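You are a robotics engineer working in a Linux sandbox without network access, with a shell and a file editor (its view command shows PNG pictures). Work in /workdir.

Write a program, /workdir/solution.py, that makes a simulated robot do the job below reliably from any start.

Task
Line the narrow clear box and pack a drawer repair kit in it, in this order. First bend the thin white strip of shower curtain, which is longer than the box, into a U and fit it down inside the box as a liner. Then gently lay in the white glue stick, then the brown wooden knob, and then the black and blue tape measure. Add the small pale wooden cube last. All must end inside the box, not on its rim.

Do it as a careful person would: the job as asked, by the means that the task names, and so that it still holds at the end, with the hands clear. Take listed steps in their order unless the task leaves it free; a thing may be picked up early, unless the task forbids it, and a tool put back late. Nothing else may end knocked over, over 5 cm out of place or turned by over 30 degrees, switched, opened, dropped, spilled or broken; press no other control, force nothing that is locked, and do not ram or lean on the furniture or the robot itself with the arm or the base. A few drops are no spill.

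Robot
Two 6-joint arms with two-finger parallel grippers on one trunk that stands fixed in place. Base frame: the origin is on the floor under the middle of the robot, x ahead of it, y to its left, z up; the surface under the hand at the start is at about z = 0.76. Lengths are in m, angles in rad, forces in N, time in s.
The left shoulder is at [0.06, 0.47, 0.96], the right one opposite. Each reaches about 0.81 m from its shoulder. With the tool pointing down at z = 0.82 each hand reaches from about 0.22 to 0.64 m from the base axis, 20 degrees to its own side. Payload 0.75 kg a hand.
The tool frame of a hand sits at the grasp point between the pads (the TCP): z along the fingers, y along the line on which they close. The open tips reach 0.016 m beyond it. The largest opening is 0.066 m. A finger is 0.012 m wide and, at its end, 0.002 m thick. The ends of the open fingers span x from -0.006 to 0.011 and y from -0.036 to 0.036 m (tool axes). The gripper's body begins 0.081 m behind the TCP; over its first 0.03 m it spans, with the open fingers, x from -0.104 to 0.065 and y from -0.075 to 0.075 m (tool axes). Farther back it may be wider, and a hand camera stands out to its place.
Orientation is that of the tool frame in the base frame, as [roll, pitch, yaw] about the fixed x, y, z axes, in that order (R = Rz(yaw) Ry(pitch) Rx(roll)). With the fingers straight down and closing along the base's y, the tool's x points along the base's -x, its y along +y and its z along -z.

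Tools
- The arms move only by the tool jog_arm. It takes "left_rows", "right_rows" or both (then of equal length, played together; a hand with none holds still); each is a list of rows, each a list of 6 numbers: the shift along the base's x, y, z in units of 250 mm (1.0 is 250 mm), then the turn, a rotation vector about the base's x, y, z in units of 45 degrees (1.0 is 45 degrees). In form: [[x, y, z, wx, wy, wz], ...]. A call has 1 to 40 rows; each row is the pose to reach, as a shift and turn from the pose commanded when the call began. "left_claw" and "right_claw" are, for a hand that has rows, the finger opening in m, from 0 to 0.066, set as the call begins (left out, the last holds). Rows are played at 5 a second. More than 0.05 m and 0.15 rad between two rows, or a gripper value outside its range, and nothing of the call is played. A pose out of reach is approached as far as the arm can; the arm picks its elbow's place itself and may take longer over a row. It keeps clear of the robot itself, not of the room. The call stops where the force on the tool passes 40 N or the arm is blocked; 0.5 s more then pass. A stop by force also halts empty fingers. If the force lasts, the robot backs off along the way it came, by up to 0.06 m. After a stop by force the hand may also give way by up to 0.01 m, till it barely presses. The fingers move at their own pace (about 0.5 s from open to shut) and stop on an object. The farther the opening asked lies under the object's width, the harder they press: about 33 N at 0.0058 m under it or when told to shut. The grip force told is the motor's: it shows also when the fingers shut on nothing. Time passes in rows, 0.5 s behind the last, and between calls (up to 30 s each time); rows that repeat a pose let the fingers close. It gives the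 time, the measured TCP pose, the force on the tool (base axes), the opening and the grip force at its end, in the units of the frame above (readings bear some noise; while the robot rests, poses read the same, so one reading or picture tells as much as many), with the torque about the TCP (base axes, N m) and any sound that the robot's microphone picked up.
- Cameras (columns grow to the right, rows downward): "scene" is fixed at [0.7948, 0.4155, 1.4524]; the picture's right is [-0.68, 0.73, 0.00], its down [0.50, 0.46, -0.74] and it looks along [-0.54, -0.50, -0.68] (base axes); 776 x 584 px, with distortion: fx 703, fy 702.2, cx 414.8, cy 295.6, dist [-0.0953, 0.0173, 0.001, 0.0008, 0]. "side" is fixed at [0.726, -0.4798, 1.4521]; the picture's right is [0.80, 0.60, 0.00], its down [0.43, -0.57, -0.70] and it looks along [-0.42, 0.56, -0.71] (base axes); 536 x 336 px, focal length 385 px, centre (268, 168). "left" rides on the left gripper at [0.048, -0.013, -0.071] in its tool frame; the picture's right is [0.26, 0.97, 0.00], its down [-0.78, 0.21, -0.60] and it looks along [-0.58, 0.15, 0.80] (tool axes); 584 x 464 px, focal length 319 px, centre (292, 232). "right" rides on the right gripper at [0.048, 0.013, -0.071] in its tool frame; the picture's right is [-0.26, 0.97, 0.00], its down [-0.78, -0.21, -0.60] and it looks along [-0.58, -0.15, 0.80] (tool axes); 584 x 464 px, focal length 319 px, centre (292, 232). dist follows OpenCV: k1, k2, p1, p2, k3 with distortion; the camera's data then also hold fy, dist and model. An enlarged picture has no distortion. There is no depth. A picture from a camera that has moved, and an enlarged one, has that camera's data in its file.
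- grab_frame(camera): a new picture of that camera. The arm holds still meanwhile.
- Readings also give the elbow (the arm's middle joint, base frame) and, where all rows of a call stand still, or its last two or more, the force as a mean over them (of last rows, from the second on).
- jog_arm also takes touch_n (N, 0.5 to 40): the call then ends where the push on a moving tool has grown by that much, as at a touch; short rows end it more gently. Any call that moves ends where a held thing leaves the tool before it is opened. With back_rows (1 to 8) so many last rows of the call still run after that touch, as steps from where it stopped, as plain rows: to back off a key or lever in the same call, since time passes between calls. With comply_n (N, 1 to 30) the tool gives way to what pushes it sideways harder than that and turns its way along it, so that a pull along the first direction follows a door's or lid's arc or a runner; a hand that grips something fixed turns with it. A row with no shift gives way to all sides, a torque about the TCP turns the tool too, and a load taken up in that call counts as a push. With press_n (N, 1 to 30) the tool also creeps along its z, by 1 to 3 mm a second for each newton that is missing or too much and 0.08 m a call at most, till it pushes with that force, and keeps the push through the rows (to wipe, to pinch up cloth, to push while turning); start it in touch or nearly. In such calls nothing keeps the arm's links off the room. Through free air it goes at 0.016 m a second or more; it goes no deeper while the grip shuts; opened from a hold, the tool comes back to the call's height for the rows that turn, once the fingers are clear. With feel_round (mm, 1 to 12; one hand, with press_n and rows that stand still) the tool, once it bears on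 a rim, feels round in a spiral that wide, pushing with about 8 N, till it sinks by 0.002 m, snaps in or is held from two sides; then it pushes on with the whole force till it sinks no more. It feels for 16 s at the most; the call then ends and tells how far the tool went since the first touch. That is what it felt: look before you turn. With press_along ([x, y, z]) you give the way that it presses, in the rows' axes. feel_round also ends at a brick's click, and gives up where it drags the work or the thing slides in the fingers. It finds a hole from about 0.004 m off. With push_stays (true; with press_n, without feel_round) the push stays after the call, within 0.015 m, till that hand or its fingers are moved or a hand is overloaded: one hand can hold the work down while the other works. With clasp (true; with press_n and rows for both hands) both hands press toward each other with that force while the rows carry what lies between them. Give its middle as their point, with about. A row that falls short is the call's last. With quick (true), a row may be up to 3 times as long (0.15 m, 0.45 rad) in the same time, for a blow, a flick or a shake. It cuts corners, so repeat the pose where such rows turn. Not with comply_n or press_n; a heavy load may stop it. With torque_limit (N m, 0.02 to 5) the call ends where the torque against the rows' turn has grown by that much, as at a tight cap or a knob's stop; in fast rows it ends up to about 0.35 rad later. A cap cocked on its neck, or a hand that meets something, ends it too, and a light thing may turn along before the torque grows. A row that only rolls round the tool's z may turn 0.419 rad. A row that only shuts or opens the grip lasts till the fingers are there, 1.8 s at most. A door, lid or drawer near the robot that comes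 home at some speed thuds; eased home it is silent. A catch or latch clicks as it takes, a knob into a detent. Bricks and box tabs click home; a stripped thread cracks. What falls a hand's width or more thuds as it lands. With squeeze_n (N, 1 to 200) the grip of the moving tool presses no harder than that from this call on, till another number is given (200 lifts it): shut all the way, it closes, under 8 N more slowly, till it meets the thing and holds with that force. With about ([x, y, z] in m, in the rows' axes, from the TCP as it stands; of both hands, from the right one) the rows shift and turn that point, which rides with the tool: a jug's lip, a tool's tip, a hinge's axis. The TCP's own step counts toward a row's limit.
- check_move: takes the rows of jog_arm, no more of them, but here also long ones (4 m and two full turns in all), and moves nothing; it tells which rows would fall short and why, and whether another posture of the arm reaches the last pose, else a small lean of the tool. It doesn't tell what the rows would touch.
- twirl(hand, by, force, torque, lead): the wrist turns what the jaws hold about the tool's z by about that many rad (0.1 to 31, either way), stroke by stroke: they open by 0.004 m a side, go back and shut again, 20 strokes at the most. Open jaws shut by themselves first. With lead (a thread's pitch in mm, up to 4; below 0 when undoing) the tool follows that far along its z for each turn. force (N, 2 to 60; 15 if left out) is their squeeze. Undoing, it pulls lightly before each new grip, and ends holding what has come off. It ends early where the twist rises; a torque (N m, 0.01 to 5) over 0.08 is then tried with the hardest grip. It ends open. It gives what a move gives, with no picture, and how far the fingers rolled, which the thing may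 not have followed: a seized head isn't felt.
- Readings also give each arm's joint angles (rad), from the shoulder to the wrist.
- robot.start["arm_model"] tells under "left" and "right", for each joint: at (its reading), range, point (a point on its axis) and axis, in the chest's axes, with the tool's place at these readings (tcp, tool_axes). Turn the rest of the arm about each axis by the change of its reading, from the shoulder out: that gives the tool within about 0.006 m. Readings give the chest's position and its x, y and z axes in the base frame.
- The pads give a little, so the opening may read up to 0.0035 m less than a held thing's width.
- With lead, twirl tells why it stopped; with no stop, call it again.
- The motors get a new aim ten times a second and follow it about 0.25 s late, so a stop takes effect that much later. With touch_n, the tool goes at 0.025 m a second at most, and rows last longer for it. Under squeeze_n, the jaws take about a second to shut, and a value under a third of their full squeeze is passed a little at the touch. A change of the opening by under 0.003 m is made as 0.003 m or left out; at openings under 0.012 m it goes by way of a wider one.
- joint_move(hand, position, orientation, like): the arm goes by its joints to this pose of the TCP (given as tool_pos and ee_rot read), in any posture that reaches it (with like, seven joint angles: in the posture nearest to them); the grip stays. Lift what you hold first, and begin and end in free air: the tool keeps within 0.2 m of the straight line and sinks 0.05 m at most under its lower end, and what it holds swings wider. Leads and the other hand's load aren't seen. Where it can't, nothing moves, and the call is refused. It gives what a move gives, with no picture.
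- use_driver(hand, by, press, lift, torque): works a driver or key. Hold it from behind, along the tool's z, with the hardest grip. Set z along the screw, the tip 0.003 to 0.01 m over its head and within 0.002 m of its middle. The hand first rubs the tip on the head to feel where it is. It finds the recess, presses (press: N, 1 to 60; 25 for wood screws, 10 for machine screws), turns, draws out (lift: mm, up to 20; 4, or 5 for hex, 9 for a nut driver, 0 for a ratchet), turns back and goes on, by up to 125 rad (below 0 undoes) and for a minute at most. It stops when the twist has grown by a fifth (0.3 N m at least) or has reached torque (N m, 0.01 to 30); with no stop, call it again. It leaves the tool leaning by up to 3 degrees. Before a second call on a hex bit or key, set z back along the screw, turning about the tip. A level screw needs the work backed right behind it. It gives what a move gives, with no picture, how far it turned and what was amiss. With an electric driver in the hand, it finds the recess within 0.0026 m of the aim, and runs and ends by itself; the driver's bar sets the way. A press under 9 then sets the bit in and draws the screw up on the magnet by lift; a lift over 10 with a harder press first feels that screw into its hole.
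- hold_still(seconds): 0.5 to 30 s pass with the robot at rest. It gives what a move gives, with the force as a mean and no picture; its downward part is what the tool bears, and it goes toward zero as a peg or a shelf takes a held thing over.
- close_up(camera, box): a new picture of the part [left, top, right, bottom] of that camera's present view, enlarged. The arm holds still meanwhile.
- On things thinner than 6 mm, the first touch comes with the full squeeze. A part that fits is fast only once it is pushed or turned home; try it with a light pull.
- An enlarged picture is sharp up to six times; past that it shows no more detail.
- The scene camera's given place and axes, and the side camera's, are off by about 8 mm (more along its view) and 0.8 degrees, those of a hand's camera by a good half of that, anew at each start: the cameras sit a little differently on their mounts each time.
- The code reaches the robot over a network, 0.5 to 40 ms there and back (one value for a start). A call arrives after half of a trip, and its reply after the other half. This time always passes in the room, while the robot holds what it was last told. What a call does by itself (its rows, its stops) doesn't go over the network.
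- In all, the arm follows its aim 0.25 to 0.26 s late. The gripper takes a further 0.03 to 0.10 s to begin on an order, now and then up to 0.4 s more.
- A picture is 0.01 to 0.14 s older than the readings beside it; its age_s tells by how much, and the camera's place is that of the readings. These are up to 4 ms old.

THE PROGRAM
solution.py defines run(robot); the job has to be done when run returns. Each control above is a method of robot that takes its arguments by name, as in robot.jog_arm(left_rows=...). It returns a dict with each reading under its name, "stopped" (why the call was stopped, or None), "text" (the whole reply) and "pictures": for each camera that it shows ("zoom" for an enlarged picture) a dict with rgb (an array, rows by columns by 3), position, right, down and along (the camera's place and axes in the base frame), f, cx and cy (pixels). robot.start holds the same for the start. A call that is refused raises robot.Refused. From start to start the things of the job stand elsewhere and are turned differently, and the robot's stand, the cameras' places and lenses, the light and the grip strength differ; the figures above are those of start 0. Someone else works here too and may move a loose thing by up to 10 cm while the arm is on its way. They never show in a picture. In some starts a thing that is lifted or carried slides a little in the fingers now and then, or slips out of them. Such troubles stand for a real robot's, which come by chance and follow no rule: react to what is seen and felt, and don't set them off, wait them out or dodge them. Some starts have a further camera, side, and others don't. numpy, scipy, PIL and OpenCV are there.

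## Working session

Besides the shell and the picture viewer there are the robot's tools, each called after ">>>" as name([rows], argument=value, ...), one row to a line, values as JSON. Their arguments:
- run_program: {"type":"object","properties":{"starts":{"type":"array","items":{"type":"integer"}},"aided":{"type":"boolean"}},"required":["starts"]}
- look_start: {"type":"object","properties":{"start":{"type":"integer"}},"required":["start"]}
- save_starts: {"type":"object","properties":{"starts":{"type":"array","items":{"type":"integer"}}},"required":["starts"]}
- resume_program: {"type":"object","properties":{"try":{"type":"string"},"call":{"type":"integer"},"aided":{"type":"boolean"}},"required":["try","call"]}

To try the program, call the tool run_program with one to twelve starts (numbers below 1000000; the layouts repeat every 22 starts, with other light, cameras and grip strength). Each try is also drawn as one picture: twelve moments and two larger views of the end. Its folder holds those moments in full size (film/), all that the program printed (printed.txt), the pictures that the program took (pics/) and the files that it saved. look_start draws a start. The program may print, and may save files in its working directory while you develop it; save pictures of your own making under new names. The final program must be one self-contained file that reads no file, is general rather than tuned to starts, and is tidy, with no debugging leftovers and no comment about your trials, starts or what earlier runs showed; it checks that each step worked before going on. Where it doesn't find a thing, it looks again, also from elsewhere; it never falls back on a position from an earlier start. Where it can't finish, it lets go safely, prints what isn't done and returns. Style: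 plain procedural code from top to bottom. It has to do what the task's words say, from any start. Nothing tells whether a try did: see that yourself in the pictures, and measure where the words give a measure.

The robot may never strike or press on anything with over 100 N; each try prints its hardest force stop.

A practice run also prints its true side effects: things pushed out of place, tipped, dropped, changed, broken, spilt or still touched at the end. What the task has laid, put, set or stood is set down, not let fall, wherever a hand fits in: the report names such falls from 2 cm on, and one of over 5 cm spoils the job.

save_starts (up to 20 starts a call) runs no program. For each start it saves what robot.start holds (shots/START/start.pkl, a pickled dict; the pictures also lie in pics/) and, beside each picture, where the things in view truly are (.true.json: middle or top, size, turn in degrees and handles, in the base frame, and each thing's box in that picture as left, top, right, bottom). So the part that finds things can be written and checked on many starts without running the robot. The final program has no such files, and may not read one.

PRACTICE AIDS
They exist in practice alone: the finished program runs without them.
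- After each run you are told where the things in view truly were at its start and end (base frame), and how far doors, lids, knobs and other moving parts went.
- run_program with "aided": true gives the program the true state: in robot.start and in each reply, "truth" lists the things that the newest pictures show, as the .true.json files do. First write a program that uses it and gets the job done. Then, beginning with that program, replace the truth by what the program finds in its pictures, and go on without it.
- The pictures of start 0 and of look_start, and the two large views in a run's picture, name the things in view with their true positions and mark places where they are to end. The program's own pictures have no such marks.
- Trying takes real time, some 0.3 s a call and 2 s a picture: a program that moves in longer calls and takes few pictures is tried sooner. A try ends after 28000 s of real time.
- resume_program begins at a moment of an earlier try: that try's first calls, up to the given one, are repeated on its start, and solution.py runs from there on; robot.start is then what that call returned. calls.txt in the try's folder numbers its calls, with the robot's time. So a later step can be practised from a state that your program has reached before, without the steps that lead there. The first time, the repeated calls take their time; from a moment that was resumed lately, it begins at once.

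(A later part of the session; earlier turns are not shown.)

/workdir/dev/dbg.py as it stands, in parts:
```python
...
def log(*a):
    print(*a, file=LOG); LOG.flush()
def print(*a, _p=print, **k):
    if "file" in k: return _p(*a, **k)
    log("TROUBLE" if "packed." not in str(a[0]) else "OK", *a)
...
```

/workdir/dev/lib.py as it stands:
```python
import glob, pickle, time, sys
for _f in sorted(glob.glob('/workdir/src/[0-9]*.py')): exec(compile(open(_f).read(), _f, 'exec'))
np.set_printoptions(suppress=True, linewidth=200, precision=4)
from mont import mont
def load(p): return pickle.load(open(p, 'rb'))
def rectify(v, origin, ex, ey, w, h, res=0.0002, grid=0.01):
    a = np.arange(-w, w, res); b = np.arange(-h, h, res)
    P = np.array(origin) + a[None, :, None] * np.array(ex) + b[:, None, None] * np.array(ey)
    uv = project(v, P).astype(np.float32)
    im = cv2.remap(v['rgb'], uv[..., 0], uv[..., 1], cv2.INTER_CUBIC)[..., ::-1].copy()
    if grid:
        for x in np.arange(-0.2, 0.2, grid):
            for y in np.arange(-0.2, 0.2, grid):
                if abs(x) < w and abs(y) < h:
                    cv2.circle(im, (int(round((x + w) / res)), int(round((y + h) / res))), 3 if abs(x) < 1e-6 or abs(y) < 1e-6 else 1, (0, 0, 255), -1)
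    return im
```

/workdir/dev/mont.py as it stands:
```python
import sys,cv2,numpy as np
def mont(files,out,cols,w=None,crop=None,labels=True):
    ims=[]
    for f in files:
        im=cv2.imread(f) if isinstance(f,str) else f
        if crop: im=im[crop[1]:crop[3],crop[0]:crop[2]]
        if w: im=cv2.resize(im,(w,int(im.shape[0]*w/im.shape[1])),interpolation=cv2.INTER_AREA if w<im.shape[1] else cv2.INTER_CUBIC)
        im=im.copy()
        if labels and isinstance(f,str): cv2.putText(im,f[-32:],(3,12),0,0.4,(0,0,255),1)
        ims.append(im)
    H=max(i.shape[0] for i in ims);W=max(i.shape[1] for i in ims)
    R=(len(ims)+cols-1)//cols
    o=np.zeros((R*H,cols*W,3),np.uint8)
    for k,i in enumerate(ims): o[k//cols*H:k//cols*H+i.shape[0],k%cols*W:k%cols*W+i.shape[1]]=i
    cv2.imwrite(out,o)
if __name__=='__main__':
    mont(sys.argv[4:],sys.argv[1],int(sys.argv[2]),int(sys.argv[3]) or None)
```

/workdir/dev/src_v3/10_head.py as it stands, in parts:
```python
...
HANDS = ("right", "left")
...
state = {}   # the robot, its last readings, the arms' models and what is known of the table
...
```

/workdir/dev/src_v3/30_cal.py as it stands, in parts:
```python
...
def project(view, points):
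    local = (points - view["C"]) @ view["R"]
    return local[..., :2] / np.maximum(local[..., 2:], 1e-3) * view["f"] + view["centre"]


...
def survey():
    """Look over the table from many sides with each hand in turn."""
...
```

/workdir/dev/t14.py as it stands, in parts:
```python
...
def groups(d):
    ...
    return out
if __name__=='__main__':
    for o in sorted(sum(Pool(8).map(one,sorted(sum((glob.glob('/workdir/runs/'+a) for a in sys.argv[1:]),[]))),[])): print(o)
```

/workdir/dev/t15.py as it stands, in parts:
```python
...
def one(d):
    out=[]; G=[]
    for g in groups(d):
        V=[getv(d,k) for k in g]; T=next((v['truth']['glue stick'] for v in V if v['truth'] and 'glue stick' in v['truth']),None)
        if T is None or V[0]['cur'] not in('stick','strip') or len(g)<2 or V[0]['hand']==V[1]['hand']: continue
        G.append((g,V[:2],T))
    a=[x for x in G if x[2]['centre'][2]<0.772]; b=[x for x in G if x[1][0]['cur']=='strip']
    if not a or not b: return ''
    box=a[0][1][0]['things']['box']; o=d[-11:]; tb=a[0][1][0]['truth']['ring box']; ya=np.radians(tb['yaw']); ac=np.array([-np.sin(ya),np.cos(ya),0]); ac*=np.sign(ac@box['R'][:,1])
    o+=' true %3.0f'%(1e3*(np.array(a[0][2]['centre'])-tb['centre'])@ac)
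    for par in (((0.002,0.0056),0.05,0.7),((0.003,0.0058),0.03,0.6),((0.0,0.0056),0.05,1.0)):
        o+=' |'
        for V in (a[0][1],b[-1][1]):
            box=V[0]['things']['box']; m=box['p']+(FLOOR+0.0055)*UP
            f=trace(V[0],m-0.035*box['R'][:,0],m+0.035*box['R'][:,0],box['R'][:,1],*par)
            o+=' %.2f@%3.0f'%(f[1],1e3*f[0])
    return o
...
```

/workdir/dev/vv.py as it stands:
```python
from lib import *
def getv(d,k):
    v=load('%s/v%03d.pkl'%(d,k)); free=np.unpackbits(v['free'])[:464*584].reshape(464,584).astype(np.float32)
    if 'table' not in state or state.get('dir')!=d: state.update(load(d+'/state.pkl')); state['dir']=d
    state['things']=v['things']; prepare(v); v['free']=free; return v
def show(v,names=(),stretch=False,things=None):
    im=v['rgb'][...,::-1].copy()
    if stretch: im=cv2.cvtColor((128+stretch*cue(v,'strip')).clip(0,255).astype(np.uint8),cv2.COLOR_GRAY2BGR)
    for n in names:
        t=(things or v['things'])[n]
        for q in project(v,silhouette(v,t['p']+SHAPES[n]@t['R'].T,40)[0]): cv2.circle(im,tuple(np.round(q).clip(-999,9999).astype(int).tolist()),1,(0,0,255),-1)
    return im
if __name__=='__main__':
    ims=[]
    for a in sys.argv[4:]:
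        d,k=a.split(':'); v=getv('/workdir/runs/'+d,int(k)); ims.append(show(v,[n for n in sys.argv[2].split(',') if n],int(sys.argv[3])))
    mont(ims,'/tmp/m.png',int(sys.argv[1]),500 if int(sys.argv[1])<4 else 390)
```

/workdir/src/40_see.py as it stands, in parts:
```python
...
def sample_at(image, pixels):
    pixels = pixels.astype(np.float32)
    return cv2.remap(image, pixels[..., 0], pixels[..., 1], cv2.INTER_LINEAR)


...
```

View /tmp/m.png

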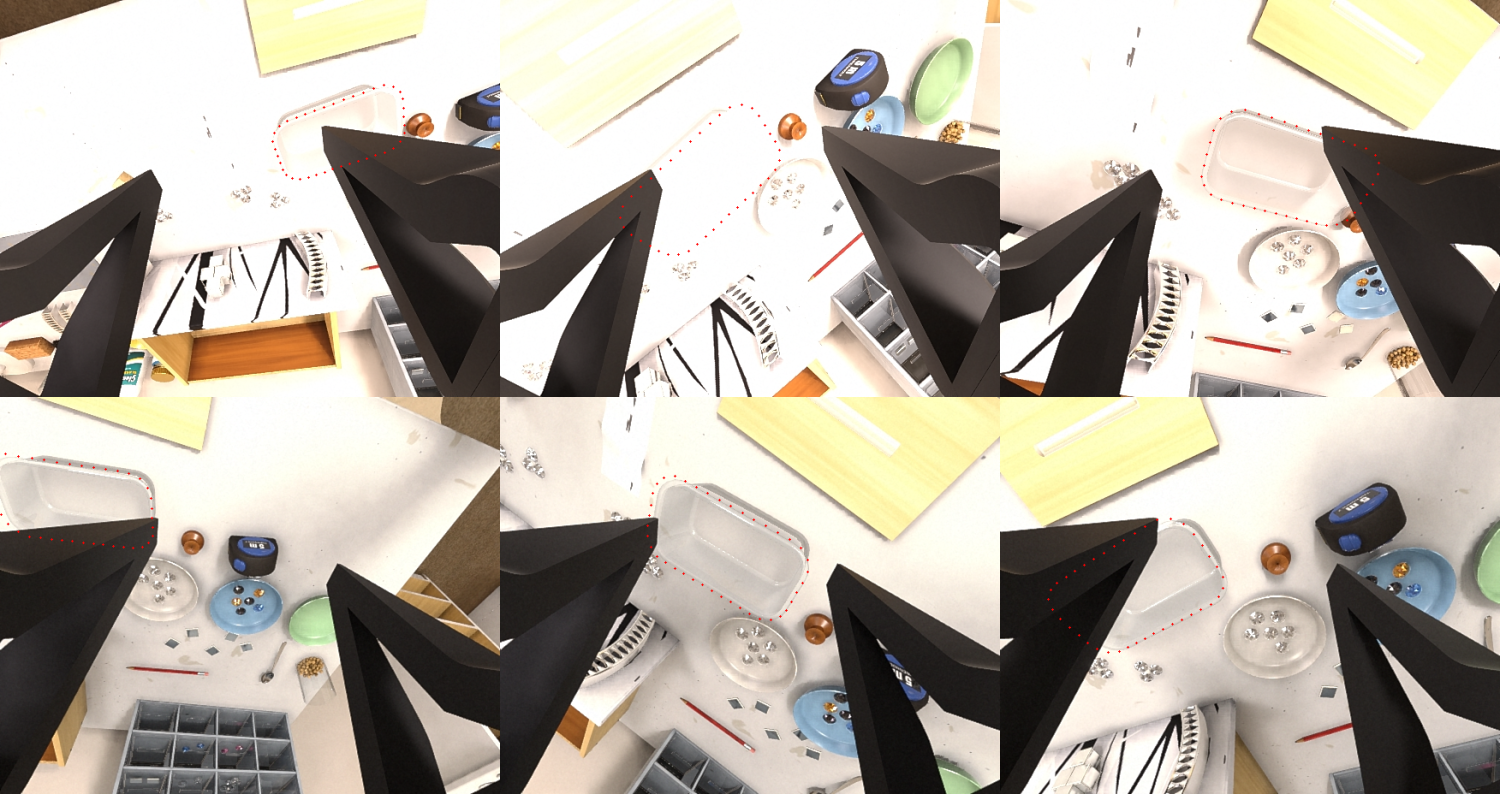

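```bash
cd /workdir/dev; cat > t16.py <<'E'
from lib import *
R=[]
seen=set()
for f in sorted(glob.glob('/workdir/runs/*/survey.pkl'),reverse=True):
    s=int(f.split('start')[1].split('/')[0])
    if s in seen: continue
    seen.add(s)
    try: V=load(f)[1]; st=load(f.replace('survey','state'))
    except Exception as e: continue
    if len(V)<24: continue
    g=[np.mean([(v['rgb'].min(axis=2)>247).mean() for v in V if v['hand']==h]) for h in HANDS]
    m=[np.mean([np.percentile(v['rgb'].mean(axis=2),70) for v in V if v['hand']==h]) for h in HANDS]
    R.append((max(g),s,g,m,st['table']))
R.sort(reverse=True)
print(len(R))
for r in R[:14]: print(r[1],np.round(r[2],2),np.round(r[3]),'%.4f'%r[4])
print(sorted(round(min(r[3])) for r in R)); print(sorted(round(r[4],4) for r in R)[::3])
E
OMP_NUM_THREADS=1 python3 t16.py; ls ../shots | wc -l
```

```text
64
65 [0.43 0.02] [254. 196.] 0.7704
41 [0.1  0.25] [224. 233.] 0.7598
6 [0.02 0.23] [209. 235.] 0.7594
63 [0.2  0.01] [231. 190.] 0.7594
22 [0.12 0.  ] [224. 184.] 0.7582
2 [0.12 0.  ] [225. 179.] 0.7568
62 [0.12 0.05] [232. 209.] 0.7614
66 [0.11 0.01] [232. 189.] 0.7594
47 [0.1 0. ] [229. 187.] 0.7596
11 [0.02 0.1 ] [213. 209.] 0.7626
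33 [0.05 0.1 ] [222. 217.] 0.7626
48 [0.08 0.  ] [223. 185.] 0.7560
20 [0.01 0.08] [211. 211.] 0.7584
30 [0.07 0.  ] [223. 174.] 0.7602
[169, 171, 172, 174, 174, 174, 174, 175, 176, 176, 177, 178, 178, 178, 179, 181, 182, 182, 182, 183, 183, 183, 184, 184, 184, 185, 185, 185, 186, 187, 187, 188, 188, 188, 188, 189, 189, 189, 189, 190, 190, 191, 192, 193, 193, 193, 196, 196, 196, 198, 198, 199, 201, 203, 206, 206, 207, 209, 209, 209, 211, 212, 217, 224]
[np.float64(0.7554), np.float64(0.756), np.float64(0.756), np.float64(0.7568), np.float64(0.7576), np.float64(0.758), np.float64(0.7582), np.float64(0.7584), np.float64(0.759), np.float64(0.7592), np.float64(0.7594), np.float64(0.7594), np.float64(0.7596), np.float64(0.7596), np.float64(0.7598), np.float64(0.7602), np.float64(0.7614), np.float64(0.7616), np.float64(0.7618), np.float64(0.7626), np.float64(0.763), np.float64(0.7704)]
40
```

>>> save_starts(starts=[200,201,202,203,204,205,206,207,208,209,210,211,212,213,214,215,216,217,218,219])

```text
shots/200: start.pkl, pics/000_scene.true.json, pics/000_right.true.json, pics/000_left.true.json, pics/000_side.true.json
shots/201: start.pkl, pics/000_scene.true.json, pics/000_right.true.json, pics/000_left.true.json, pics/000_side.true.json
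shots/202: start.pkl, pics/000_scene.true.json, pics/000_right.true.json, pics/000_left.true.json, pics/000_side.true.json
shots/203: start.pkl, pics/000_scene.true.json, pics/000_right.true.json, pics/000_left.true.json, pics/000_side.true.json
shots/204: start.pkl, pics/000_scene.true.json, pics/000_right.true.json, pics/000_left.true.json, pics/000_side.true.json
shots/205: start.pkl, pics/000_scene.true.json, pics/000_right.true.json, pics/000_left.true.json, pics/000_side.true.json
shots/206: start.pkl, pics/000_scene.true.json, pics/000_right.true.json, pics/000_left.true.json, pics/000_side.true.json
shots/207: start.pkl, pics/000_scene.true.json, pics/000_right.true.json, pics/000_left.true.json, pics/000_side.true.json
shots/208: start.pkl, pics/000_scene.true.json, pics/000_right.true.json, pics/000_left.true.json, pics/000_side.true.json
shots/209: start.pkl, pics/000_scene.true.json, pics/000_right.true.json, pics/000_left.true.json, pics/000_side.true.json
shots/210: start.pkl, pics/000_scene.true.json, pics/000_right.true.json, pics/000_left.true.json, pics/000_side.true.json
shots/211: start.pkl, pics/000_scene.true.json, pics/000_right.true.json, pics/000_left.true.json, pics/000_side.true.json
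shots/212: start.pkl, pics/000_scene.true.json, pics/000_right.true.json, pics/000_left.true.json, pics/000_side.true.json
shots/213: start.pkl, pics/000_scene.true.json, pics/000_right.true.json, pics/000_left.true.json, pics/000_side.true.json
shots/214: start.pkl, pics/000_scene.true.json, pics/000_right.true.json, pics/000_left.true.json, pics/000_side.true.json
shots/215: start.pkl, pics/000_scene.true.json, pics/000_right.true.json, pics/000_left.true.json, pics/000_side.true.json
shots/216: start.pkl, pics/000_scene.true.json, pics/000_right.true.json, pics/000_left.true.json, pics/000_side.true.json
shots/217: start.pkl, pics/000_scene.true.json, pics/000_right.true.json, pics/000_left.true.json, pics/000_side.true.json
shots/218: start.pkl, pics/000_scene.true.json, pics/000_right.true.json, pics/000_left.true.json, pics/000_side.true.json
shots/219: start.pkl, pics/000_scene.true.json, pics/000_right.true.json, pics/000_left.true.json, pics/000_side.true.json
```

>>> save_starts(starts=[220,221,222,223,224,225,226,227,228,229,230,231,232,233,234,235,236,237,238,239])

```text
shots/220: start.pkl, pics/000_scene.true.json, pics/000_right.true.json, pics/000_left.true.json, pics/000_side.true.json
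shots/221: start.pkl, pics/000_scene.true.json, pics/000_right.true.json, pics/000_left.true.json, pics/000_side.true.json
shots/222: start.pkl, pics/000_scene.true.json, pics/000_right.true.json, pics/000_left.true.json, pics/000_side.true.json
shots/223: start.pkl, pics/000_scene.true.json, pics/000_right.true.json, pics/000_left.true.json, pics/000_side.true.json
shots/224: start.pkl, pics/000_scene.true.json, pics/000_right.true.json, pics/000_left.true.json, pics/000_side.true.json
shots/225: start.pkl, pics/000_scene.true.json, pics/000_right.true.json, pics/000_left.true.json, pics/000_side.true.json
shots/226: start.pkl, pics/000_scene.true.json, pics/000_right.true.json, pics/000_left.true.json, pics/000_side.true.json
shots/227: start.pkl, pics/000_scene.true.json, pics/000_right.true.json, pics/000_left.true.json, pics/000_side.true.json
shots/228: start.pkl, pics/000_scene.true.json, pics/000_right.true.json, pics/000_left.true.json, pics/000_side.true.json
shots/229: start.pkl, pics/000_scene.true.json, pics/000_right.true.json, pics/000_left.true.json, pics/000_side.true.json
shots/230: start.pkl, pics/000_scene.true.json, pics/000_right.true.json, pics/000_left.true.json, pics/000_side.true.json
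shots/231: start.pkl, pics/000_scene.true.json, pics/000_right.true.json, pics/000_left.true.json, pics/000_side.true.json
shots/232: start.pkl, pics/000_scene.true.json, pics/000_right.true.json, pics/000_left.true.json, pics/000_side.true.json
shots/233: start.pkl, pics/000_scene.true.json, pics/000_right.true.json, pics/000_left.true.json, pics/000_side.true.json
shots/234: start.pkl, pics/000_scene.true.json, pics/000_right.true.json, pics/000_left.true.json, pics/000_side.true.json
shots/235: start.pkl, pics/000_scene.true.json, pics/000_right.true.json, pics/000_left.true.json, pics/000_side.true.json
shots/236: start.pkl, pics/000_scene.true.json, pics/000_right.true.json, pics/000_left.true.json, pics/000_side.true.json
shots/237: start.pkl, pics/000_scene.true.json, pics/000_right.true.json, pics/000_left.true.json, pics/000_side.true.json
shots/238: start.pkl, pics/000_scene.true.json, pics/000_right.true.json, pics/000_left.true.json, pics/000_side.true.json
shots/239: start.pkl, pics/000_scene.true.json, pics/000_right.true.json, pics/000_left.true.json, pics/000_side.true.json
```

>>> save_starts(starts=[240,241,242,243,244,245,246,247,248,249,250,251,252,253,254,255,256,257,258,259])

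```text
shots/240: start.pkl, pics/000_scene.true.json, pics/000_right.true.json, pics/000_left.true.json, pics/000_side.true.json
shots/241: start.pkl, pics/000_scene.true.json, pics/000_right.true.json, pics/000_left.true.json, pics/000_side.true.json
shots/242: start.pkl, pics/000_scene.true.json, pics/000_right.true.json, pics/000_left.true.json, pics/000_side.true.json
shots/243: start.pkl, pics/000_scene.true.json, pics/000_right.true.json, pics/000_left.true.json, pics/000_side.true.json
shots/244: start.pkl, pics/000_scene.true.json, pics/000_right.true.json, pics/000_left.true.json, pics/000_side.true.json
shots/245: start.pkl, pics/000_scene.true.json, pics/000_right.true.json, pics/000_left.true.json, pics/000_side.true.json
shots/246: start.pkl, pics/000_scene.true.json, pics/000_right.true.json, pics/000_left.true.json, pics/000_side.true.json
shots/247: start.pkl, pics/000_scene.true.json, pics/000_right.true.json, pics/000_left.true.json, pics/000_side.true.json
shots/248: start.pkl, pics/000_scene.true.json, pics/000_right.true.json, pics/000_left.true.json, pics/000_side.true.json
shots/249: start.pkl, pics/000_scene.true.json, pics/000_right.true.json, pics/000_left.true.json, pics/000_side.true.json
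shots/250: start.pkl, pics/000_scene.true.json, pics/000_right.true.json, pics/000_left.true.json, pics/000_side.true.json
shots/251: start.pkl, pics/000_scene.true.json, pics/000_right.true.json, pics/000_left.true.json, pics/000_side.true.json
shots/252: start.pkl, pics/000_scene.true.json, pics/000_right.true.json, pics/000_left.true.json, pics/000_side.true.json
shots/253: start.pkl, pics/000_scene.true.json, pics/000_right.true.json, pics/000_left.true.json, pics/000_side.true.json
shots/254: start.pkl, pics/000_scene.true.json, pics/000_right.true.json, pics/000_left.true.json, pics/000_side.true.json
shots/255: start.pkl, pics/000_scene.true.json, pics/000_right.true.json, pics/000_left.true.json, pics/000_side.true.json
shots/256: start.pkl, pics/000_scene.true.json, pics/000_right.true.json, pics/000_left.true.json, pics/000_side.true.json
shots/257: start.pkl, pics/000_scene.true.json, pics/000_right.true.json, pics/000_left.true.json, pics/000_side.true.json
shots/258: start.pkl, pics/000_scene.true.json, pics/000_right.true.json, pics/000_left.true.json, pics/000_side.true.json
shots/259: start.pkl, pics/000_scene.true.json, pics/000_right.true.json, pics/000_left.true.json, pics/000_side.true.json
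```

>>> save_starts(starts=[260,261,262,263,264,265,266,267,268,269,270,271,272,273,274,275,276,277,278,279])

```text
shots/260: start.pkl, pics/000_scene.true.json, pics/000_right.true.json, pics/000_left.true.json, pics/000_side.true.json
shots/261: start.pkl, pics/000_scene.true.json, pics/000_right.true.json, pics/000_left.true.json, pics/000_side.true.json
shots/262: start.pkl, pics/000_scene.true.json, pics/000_right.true.json, pics/000_left.true.json, pics/000_side.true.json
shots/263: start.pkl, pics/000_scene.true.json, pics/000_right.true.json, pics/000_left.true.json, pics/000_side.true.json
shots/264: start.pkl, pics/000_scene.true.json, pics/000_right.true.json, pics/000_left.true.json, pics/000_side.true.json
shots/265: start.pkl, pics/000_scene.true.json, pics/000_right.true.json, pics/000_left.true.json, pics/000_side.true.json
shots/266: start.pkl, pics/000_scene.true.json, pics/000_right.true.json, pics/000_left.true.json, pics/000_side.true.json
shots/267: start.pkl, pics/000_scene.true.json, pics/000_right.true.json, pics/000_left.true.json, pics/000_side.true.json
shots/268: start.pkl, pics/000_scene.true.json, pics/000_right.true.json, pics/000_left.true.json, pics/000_side.true.json
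shots/269: start.pkl, pics/000_scene.true.json, pics/000_right.true.json, pics/000_left.true.json, pics/000_side.true.json
shots/270: start.pkl, pics/000_scene.true.json, pics/000_right.true.json, pics/000_left.true.json, pics/000_side.true.json
shots/271: start.pkl, pics/000_scene.true.json, pics/000_right.true.json, pics/000_left.true.json, pics/000_side.true.json
shots/272: start.pkl, pics/000_scene.true.json, pics/000_right.true.json, pics/000_left.true.json, pics/000_side.true.json
shots/273: start.pkl, pics/000_scene.true.json, pics/000_right.true.json, pics/000_left.true.json, pics/000_side.true.json
shots/274: start.pkl, pics/000_scene.true.json, pics/000_right.true.json, pics/000_left.true.json, pics/000_side.true.json
shots/275: start.pkl, pics/000_scene.true.json, pics/000_right.true.json, pics/000_left.true.json, pics/000_side.true.json
shots/276: start.pkl, pics/000_scene.true.json, pics/000_right.true.json, pics/000_left.true.json, pics/000_side.true.json
shots/277: start.pkl, pics/000_scene.true.json, pics/000_right.true.json, pics/000_left.true.json, pics/000_side.true.json
shots/278: start.pkl, pics/000_scene.true.json, pics/000_right.true.json, pics/000_left.true.json, pics/000_side.true.json
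shots/279: start.pkl, pics/000_scene.true.json, pics/000_right.true.json, pics/000_left.true.json, pics/000_side.true.json
```

>>> save_starts(starts=[280,281,282,283,284,285,286,287,288,289,290,291,292,293,294,295,296,297,298,299])

```text
shots/280: start.pkl, pics/000_scene.true.json, pics/000_right.true.json, pics/000_left.true.json, pics/000_side.true.json
shots/281: start.pkl, pics/000_scene.true.json, pics/000_right.true.json, pics/000_left.true.json, pics/000_side.true.json
shots/282: start.pkl, pics/000_scene.true.json, pics/000_right.true.json, pics/000_left.true.json, pics/000_side.true.json
shots/283: start.pkl, pics/000_scene.true.json, pics/000_right.true.json, pics/000_left.true.json, pics/000_side.true.json
shots/284: start.pkl, pics/000_scene.true.json, pics/000_right.true.json, pics/000_left.true.json, pics/000_side.true.json
shots/285: start.pkl, pics/000_scene.true.json, pics/000_right.true.json, pics/000_left.true.json, pics/000_side.true.json
shots/286: start.pkl, pics/000_scene.true.json, pics/000_right.true.json, pics/000_left.true.json, pics/000_side.true.json
shots/287: start.pkl, pics/000_scene.true.json, pics/000_right.true.json, pics/000_left.true.json, pics/000_side.true.json
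shots/288: start.pkl, pics/000_scene.true.json, pics/000_right.true.json, pics/000_left.true.json, pics/000_side.true.json
shots/289: start.pkl, pics/000_scene.true.json, pics/000_right.true.json, pics/000_left.true.json, pics/000_side.true.json
shots/290: start.pkl, pics/000_scene.true.json, pics/000_right.true.json, pics/000_left.true.json, pics/000_side.true.json
shots/291: start.pkl, pics/000_scene.true.json, pics/000_right.true.json, pics/000_left.true.json, pics/000_side.true.json
shots/292: start.pkl, pics/000_scene.true.json, pics/000_right.true.json, pics/000_left.true.json, pics/000_side.true.json
shots/293: start.pkl, pics/000_scene.true.json, pics/000_right.true.json, pics/000_left.true.json, pics/000_side.true.json
shots/294: start.pkl, pics/000_scene.true.json, pics/000_right.true.json, pics/000_left.true.json, pics/000_side.true.json
shots/295: start.pkl, pics/000_scene.true.json, pics/000_right.true.json, pics/000_left.true.json, pics/000_side.true.json
shots/296: start.pkl, pics/000_scene.true.json, pics/000_right.true.json, pics/000_left.true.json, pics/000_side.true.json
shots/297: start.pkl, pics/000_scene.true.json, pics/000_right.true.json, pics/000_left.true.json, pics/000_side.true.json
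shots/298: start.pkl, pics/000_scene.true.json, pics/000_right.true.json, pics/000_left.true.json, pics/000_side.true.json
shots/299: start.pkl, pics/000_scene.true.json, pics/000_right.true.json, pics/000_left.true.json, pics/000_side.true.json
```

>>> save_starts(starts=[300,301,302,303,304,305,306,307,308,309,310,311,312,313,314,315,316,317,318,65])

```text
shots/300: start.pkl, pics/000_scene.true.json, pics/000_right.true.json, pics/000_left.true.json, pics/000_side.true.json
shots/301: start.pkl, pics/000_scene.true.json, pics/000_right.true.json, pics/000_left.true.json, pics/000_side.true.json
shots/302: start.pkl, pics/000_scene.true.json, pics/000_right.true.json, pics/000_left.true.json, pics/000_side.true.json
shots/303: start.pkl, pics/000_scene.true.json, pics/000_right.true.json, pics/000_left.true.json, pics/000_side.true.json
shots/304: start.pkl, pics/000_scene.true.json, pics/000_right.true.json, pics/000_left.true.json, pics/000_side.true.json
shots/305: start.pkl, pics/000_scene.true.json, pics/000_right.true.json, pics/000_left.true.json, pics/000_side.true.json
shots/306: start.pkl, pics/000_scene.true.json, pics/000_right.true.json, pics/000_left.true.json, pics/000_side.true.json
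shots/307: start.pkl, pics/000_scene.true.json, pics/000_right.true.json, pics/000_left.true.json, pics/000_side.true.json
shots/308: start.pkl, pics/000_scene.true.json, pics/000_right.true.json, pics/000_left.true.json, pics/000_side.true.json
shots/309: start.pkl, pics/000_scene.true.json, pics/000_right.true.json, pics/000_left.true.json, pics/000_side.true.json
shots/310: start.pkl, pics/000_scene.true.json, pics/000_right.true.json, pics/000_left.true.json, pics/000_side.true.json
shots/311: start.pkl, pics/000_scene.true.json, pics/000_right.true.json, pics/000_left.true.json, pics/000_side.true.json
shots/312: start.pkl, pics/000_scene.true.json, pics/000_right.true.json, pics/000_left.true.json, pics/000_side.true.json
shots/313: start.pkl, pics/000_scene.true.json, pics/000_right.true.json, pics/000_left.true.json, pics/000_side.true.json
shots/314: start.pkl, pics/000_scene.true.json, pics/000_right.true.json, pics/000_left.true.json, pics/000_side.true.json
shots/315: start.pkl, pics/000_scene.true.json, pics/000_right.true.json, pics/000_left.true.json, pics/000_side.true.json
shots/316: start.pkl, pics/000_scene.true.json, pics/000_right.true.json, pics/000_left.true.json, pics/000_side.true.json
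shots/317: start.pkl, pics/000_scene.true.json, pics/000_right.true.json, pics/000_left.true.json, pics/000_side.true.json
shots/318: start.pkl, pics/000_scene.true.json, pics/000_right.true.json, pics/000_left.true.json, pics/000_side.true.json
shots/65: start.pkl, pics/000_scene.true.json, pics/000_right.true.json, pics/000_left.true.json, pics/000_side.true.json
```

```bash
cd /workdir/dev; cat > t17.py <<'E'
from lib import *
R=[]
for f in glob.glob('/workdir/shots/*/start.pkl'):
    s=int(f.split('/')[-2]); P=load(f)['pictures']
    g=[(np.asarray(P[c]['rgb']).min(axis=2)>247).mean() for c in ('right','left','scene')]
    m=[np.percentile(np.asarray(P[c]['rgb']).mean(axis=2),70) for c in ('right','left','scene')]
    cast=[np.ptp(np.log(np.percentile(np.asarray(P[c]['rgb']).reshape(-1,3),70,axis=0))) for c in ('right','left')]
    sharp=[]
    for c in ('right','left'):
        im=cv2.cvtColor(np.asarray(P[c]['rgb']),cv2.COLOR_RGB2GRAY).astype(np.float32)
        sharp.append(np.median(np.abs(im-cv2.GaussianBlur(im,(0,0),1.5))))
    R.append((s,g,m,cast,sharp))
print(len(R))
def sh(key,n):
    for r in sorted(R,key=key)[:n]: print(r[0],r[0]%22,np.round(r[1],2),np.round(r[2]),np.round(r[3],2),np.round(r[4],1))
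    print()
sh(lambda r:-max(r[1][:2]),14); sh(lambda r:min(r[2][:2]),4); sh(lambda r:-max(r[3]),4); sh(lambda r:-max(r[4]),4)
E
OMP_NUM_THREADS=1 python3 t17.py
```

```text
160
65 21 [0.42 0.04 0.02] [254. 226. 212.] [0.   0.14] [0.6 1.3]
255 13 [0.01 0.38 0.12] [215. 254. 219.] [0.1 0. ] [0.9 0.6]
6 6 [0.01 0.29 0.  ] [199. 250. 186.] [0.11 0.  ] [1.1 0.7]
210 12 [0.03 0.23 0.  ] [209. 238. 174.] [0.07 0.04] [0.8 0.6]
275 11 [0.02 0.21 0.  ] [213. 234. 169.] [0.08 0.04] [1.7 0.6]
204 6 [0.04 0.2  0.04] [226. 232. 185.] [0.17 0.1 ] [0.9 0.8]
214 16 [0.19 0.   0.14] [238. 194. 229.] [0.13 0.14] [0.6 0.7]
318 10 [0.18 0.   0.02] [233. 184. 187.] [0.03 0.03] [1.3 0.7]
316 8 [0.12 0.18 0.02] [242. 234. 211.] [0.05 0.09] [1.4 1. ]
238 18 [0.   0.15 0.  ] [192. 223. 209.] [0.07 0.06] [0.8 0.9]
305 19 [0.   0.14 0.01] [199. 220. 182.] [0.07 0.03] [1.  0.6]
279 15 [0.14 0.   0.03] [225. 162. 211.] [0.02 0.12] [1.1 0.7]
250 8 [0.   0.14 0.  ] [206. 228. 173.] [0.02 0.11] [1.2 1.3]
272 8 [0.   0.13 0.  ] [197. 226. 175.] [0.09 0.09] [0.7 0.6]

317 9 [0.   0.   0.01] [136. 200. 174.] [0.15 0.11] [1.7 0.9]
34 12 [0.   0.   0.03] [143. 205. 218.] [0.15 0.19] [1.5 1.8]
252 10 [0.06 0.   0.06] [227. 160. 190.] [0.08 0.12] [1.  1.7]
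279 15 [0.14 0.   0.03] [225. 162. 211.] [0.02 0.12] [1.1 0.7]

230 10 [0.05 0.   0.  ] [217. 205. 140.] [0.03 0.45] [0.6 0.8]
3 3 [0.   0.01 0.02] [187. 216. 213.] [0.18 0.28] [0.6 0.7]
294 8 [0.12 0.   0.01] [242. 211. 178.] [0.08 0.22] [1.5 1.2]
226 6 [0.   0.07 0.06] [188. 229. 185.] [0.07 0.22] [1.2 0.6]

249 7 [0.02 0.01 0.05] [210. 209. 206.] [0.12 0.11] [1.9 0.8]
231 11 [0.01 0.   0.  ] [206. 174. 187.] [0.06 0.12] [1.9 1.5]
258 16 [0.   0.   0.02] [187. 185. 191.] [0.13 0.07] [0.9 1.8]
34 12 [0.   0.   0.03] [143. 205. 218.] [0.15 0.19] [1.5 1.8]
```

```bash
cd /workdir; for r in 033_start68 033_start60 030_start27 026_start8 030_start33; do echo "== $r"; awk '/grip . 0.0000/{f=1} f' runs/$r/log.txt | grep -vE "^  (fit|look)" | awk '/SEARCH|SPREAD/{exit} 1' | cut -c1-190 | (head -7; echo ...; tail -4); done; sed -n 84,92p runs/033_start68/calls.txt | cut -c1-200
```

```text
== 033_start68
  grip r 0.0000 gap 0.0015 #84
  move r [ 0.297 -0.203  0.049] err [ 0.2 -0.4  1. ] 0.4 F [-2. -1. -8.] gap 0.0013 #85 
  move r [ 0.362 -0.198  0.262] err [ 2.6  5.  -7.8] 0.4 F [-12. -13.  -7.] gap 0.0013 #86 
  move r [0.412 0.092 0.26 ] err [ -0.   -0.4 -11.7] 2.1 F [-12. -12.  -1.] gap 0.0002 #87 
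  grip r 0.0204 gap 0.0201 #88
TROUBLE Lining the box: the strip slipped out of the fingers
...
== 033_start60
  grip r 0.0000 gap 0.002 #83
STOP call 84 stopped in row 4 (right hand): the held thing left the tool; the commanded pose is now the measured one | right joints allow a turn about the tool's z of: [0.524, -5.411] stoppe
  move r [ 0.352 -0.154  0.049] err [ -3.7   1.7 -17.9] 0.4 F [-3. -5. -1.] gap 0.001 #84 stopped in row 4 (right hand): the held thing left the tool; the commanded pose is now the measured 
  move r [ 0.352 -0.154  0.049] err [-2.  -0.9 -4.6] 0.7 F [-2. -2. -9.] gap 0.001 #85 
  move r [ 0.418 -0.149  0.262] err [ 5.4  5.5 -0.8] 0.3 F [-19. -23. -11.] gap 0.001 #86 
DRAPE ('right', 1, 0.13999999999999999) #86
  move r [0.477 0.172 0.26 ] err [-0.4  0.2  2.6] 0.4 F [20. 23. -6.] gap 0.001 #89 
...
== 030_start27
  grip r 0.0000 gap 0.0015 #88
  move r [ 0.312 -0.201  0.067] err [-0.8  0.8 -2.2] 0.5 F [-1. -2. -9.] gap 0.0015 #89 
  move r [ 0.372 -0.197  0.262] err [ 3.7  6.1 -1.1] 0.4 F [-14. -16.  -8.] gap 0.0015 #90 
DRAPE ('right', 1, 0.13999999999999999) #90
STOP call 91 stopped in row 4 (right hand): the held thing left the tool; the commanded pose is now the measured one | right joints allow a turn about the tool's z of: [0.873, -5.236] stoppe
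  move r [0.401 0.074 0.26 ] err [ -23.3 -212.     9.7] 96.5 F [-3. -5. -4.] gap 0.0008 #91 stopped in row 4 (right hand): the held thing left the tool; the commanded pose is now the measure
  grip r 0.0000 gap 0.0008 #92
...
== 026_start8
  grip r 0.0000 gap 0.002 #84
  move r [ 0.304 -0.211  0.067] err [ 0.9  1.2 -0.7] 0.3 F [-1. -0. -9.] gap 0.0016 #85 
  move r [ 0.364 -0.207  0.262] err [ 1.9  3.3 -3.3] 0.6 F [-12. -13.  -7.] gap 0.0016 #86 
VARIANT 0.13
  move r [0.391 0.037 0.26 ] err [-0.6 -0.2 -0.3] 0.2 F [ 1.  1. -2.] gap 0.0016 #91 
  move r [0.391 0.037 0.203] err [-0.6 -0.2 -1.6] 0.4 F [1. 2. 5.] gap 0.0016 #94 
  move r [ 0.399 -0.012  0.185] err [-0.7  0.1  7.4] 0.8 F [10. 11. -6.] gap 0.0016 #95 
...
== 030_start33
  grip r 0.0000 gap 0.0007 #85
  move r [ 0.307 -0.204  0.067] err [-0.8 -0.7 -3. ] 0.6 F [-3. -2. -9.] gap 0.0004 #86 
  move r [ 0.367 -0.199  0.262] err [ 2.6  3.  -3.7] 0.7 F [-15. -14.  -8.] gap 0.0004 #87 
DRAPE ('right', 1, 0.13999999999999999) #87
  move r [0.416 0.1   0.26 ] err [-0.1  0.9  6.3] 0.5 F [10.  9.  3.] gap 0.0 #90 
  grip r 0.0000 gap 0.0 #91
TROUBLE the strip slipped out of the fingers
...
84 106.8 s jog_arm
85 108.3 s jog_arm
86 111.3 s jog_arm
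87 116.5 s jog_arm
88 117.9 s jog_arm
89 121.6 s jog_arm
90 124.2 s jog_arm
91 125.2 s hold_still
92 125.3 s grab_frame
```

```bash
cd /workdir/dev; cat > t18.py <<'E'
from t14 import *
ims=[]
for a in sys.argv[2:]:
    d,n=a.split(':'); d='/workdir/runs/'+d; g=groups(d)[int(n)]; V=[getv(d,k) for k in g]
    t=next(v['truth']['shower curtain scrap'] for v in V if 'shower curtain scrap' in v['truth'])
    print(a,g,np.round(np.array(t['own_corners'])*1e3-[0,0,760]).astype(int).tolist(),t['top_z'])
    for v in V[:int(sys.argv[1])]:
        c=np.array(t['centre']); m=project(v,c).astype(int).clip(0,[584,464]); h=int(0.13*v['f']/np.linalg.norm(v['C']-c))
        im=cv2.copyMakeBorder(show(v),300,300,300,300,cv2.BORDER_CONSTANT)
        ims.append(cv2.resize(im[300+m[1]-h:300+m[1]+h,300+m[0]-h:300+m[0]+h],(400,400),interpolation=cv2.INTER_CUBIC))
mont(ims,'/tmp/m.png',4,380)
E
OMP_NUM_THREADS=1 python3 t18.py 2 033_start66:0 033_start69:0 033_start70:0 033_start71:0 033_start67:0 033_start60:0; for s in 66 69 70 71; do grep -m3 -A3 "^SEARCH strip" ../runs/033_start$s/log.txt >/dev/null; awk '/^SEARCH strip/{f=1} f' ../runs/033_start$s/log.txt | grep -E "^find" | head -3; done;  awk '/^SPREAD/{f=1} f' ../runs/033_start66/log.txt | head -8
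```

```text
033_start66:0 [3, 4, 5, 6] [[267, -179, 12], [261, -224, 1], [441, -274, 0], [456, -216, 1]] 0.782
033_start69:0 [3, 4, 5, 6] [[258, -184, 5], [258, -227, 5], [352, -236, 0], [362, -177, 0]] 0.778
033_start70:0 [3, 4, 5, 6] [[312, -236, 10], [305, -281, 1], [400, -275, 0], [409, -216, 0]] 0.779
033_start71:0 [3, 4, 5, 6] [[264, -182, 3], [262, -229, 0], [354, -231, 0], [358, -172, 0]] 0.779
033_start67:0 [3, 4, 5, 6] [[271, -181, 5], [264, -230, 1], [450, -256, 0], [457, -197, 1]] 0.781
033_start60:0 [5, 6, 7, 8] [[317, -130, 9], [317, -180, 1], [518, -170, 0], [514, -110, 0]] 0.776
find strip 4 None
find strip 4 None
find folded strip 4 (array([ 0.4048, -0.2392,  0.7594]), np.float64(165.0), np.float64(0.61), np.float64(2.8))
find strip 4 None
find strip 4 (array([0.2552, 0.2164, 0.7586]), np.float64(90.8), np.float64(0.6), np.float64(1.3))
find strip 3 None
find strip 4 None
find strip 4 None
find folded strip 4 (array([ 0.4124, -0.258 ,  0.7574]), np.float64(5.2), np.float64(0.57), np.float64(3.8))
find strip 4 None
find strip 4 None
find folded strip 4 None
SPREAD_STRIP  #87
  move r [ 0.425 -0.201  0.252] err [-0.7 -0.4 -0.9] 0.4 F [7. 7. 7.] gap 0.0016 #89 
  move r [ 0.425 -0.201  0.172] err [-0.  -2.2  2.7] 0.3 F [3. 2. 7.] gap 0.0016 #90 
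  move r [ 0.345 -0.207  0.082] err [-0.7 -1.4  2.2] 0.5 F [11. 13. -3.] gap 0.0016 #91 
  move r [ 0.285 -0.211  0.014] err [-0.9 -1.3  2.4] 0.4 F [3. 3. 6.] gap 0.0016 #92 
  grip r 0.0200 gap 0.0195 #93
SEARCH strip #93
  move l [0.293 0.361 0.286] err [-0.4  3.1  5.4] 1.2 F [14. -6.  5.] gap 0.0659 #94 
```

View /tmp/m.png

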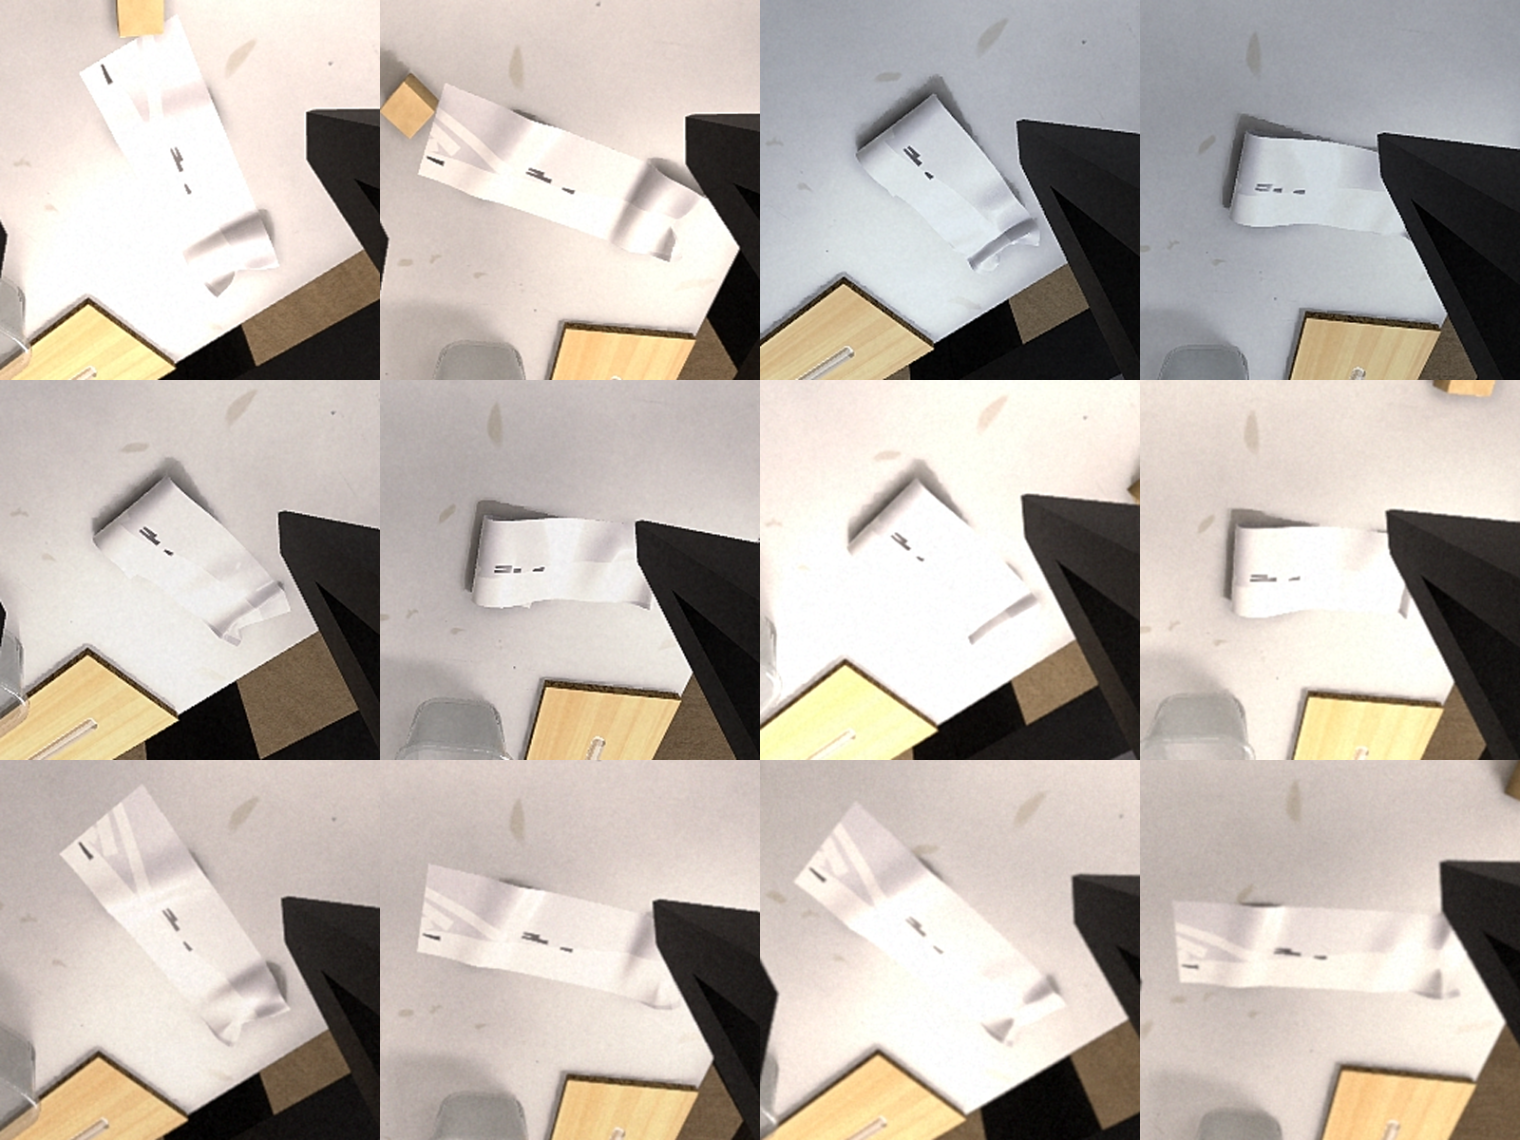

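```bash
cd /workdir/dev; cat > t19.py <<'E'
from t14 import *
CASES=['031_start36:0','031_start37:0','031_start38:1','031_start39:0','031_start40:0','031_start41:0','031_start43:0','031_start44:0','032_start48:0','033_start68:0','033_start66:0','033_start69:0','033_start70:0','033_start71:0','033_start67:0','033_start60:0']
def case(a):
    d,n=a.split(':'); d='/workdir/runs/'+d; g=groups(d)[int(n)]; V=[getv(d,k) for k in g]
    t=next(v['truth']['shower curtain scrap'] for v in V if 'shower curtain scrap' in v['truth'])
    tb=next(v['truth']['ring box'] for v in V if 'ring box' in v['truth']); off=np.r_[(V[0]['things']['box']['p']-tb['centre'])[:2],state['table']-0.76]
    return V,np.array(t['centre'])+off,np.array(t['own_corners'])+off
if __name__=='__main__':
  ims=[]
  for a in CASES:
    V,c,cor=case(a); cell=0.001
    P=np.stack(np.meshgrid(c[0]+np.arange(-0.14,0.14,cell),c[1]+np.arange(-0.14,0.14,cell),[state['table']+0.008],indexing='ij'),-1)[:,:,0]
    M=[]
    for v in V:
        px=project(v,P); fr=sample_at(v['free'],px)>0.9; col=sample_at(v['colour'],px); col[~fr]=np.nan
        col=col-np.nanmedian(col.reshape(-1,3),axis=0); M.append(col)
    m=np.nan_to_num(np.nanmedian(M,axis=0),nan=-1)
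    im=(128+400*m.mean(axis=2,keepdims=True)+1500*(m-m.mean(axis=2,keepdims=True))).clip(0,255).astype(np.uint8)[...,::-1].copy()
    for k,q in enumerate(cor): cv2.circle(im,(int((q[1]-c[1]+0.14)/cell),int((q[0]-c[0]+0.14)/cell)),2,(0,0,255) if k<2 else (255,0,0),-1)
    cv2.putText(im,a[1:3]+a[9:]+' %d'%len(V),(2,12),0,0.45,(0,255,0)); ims.append(im)
  mont(ims,'/tmp/m.png',4,370)
E
OMP_NUM_THREADS=1 python3 t19.py 2>&1 | grep -v -i warn | tail -5
```

```text
  m=np.nan_to_num(np.nanmedian(M,axis=0),nan=-1)
```

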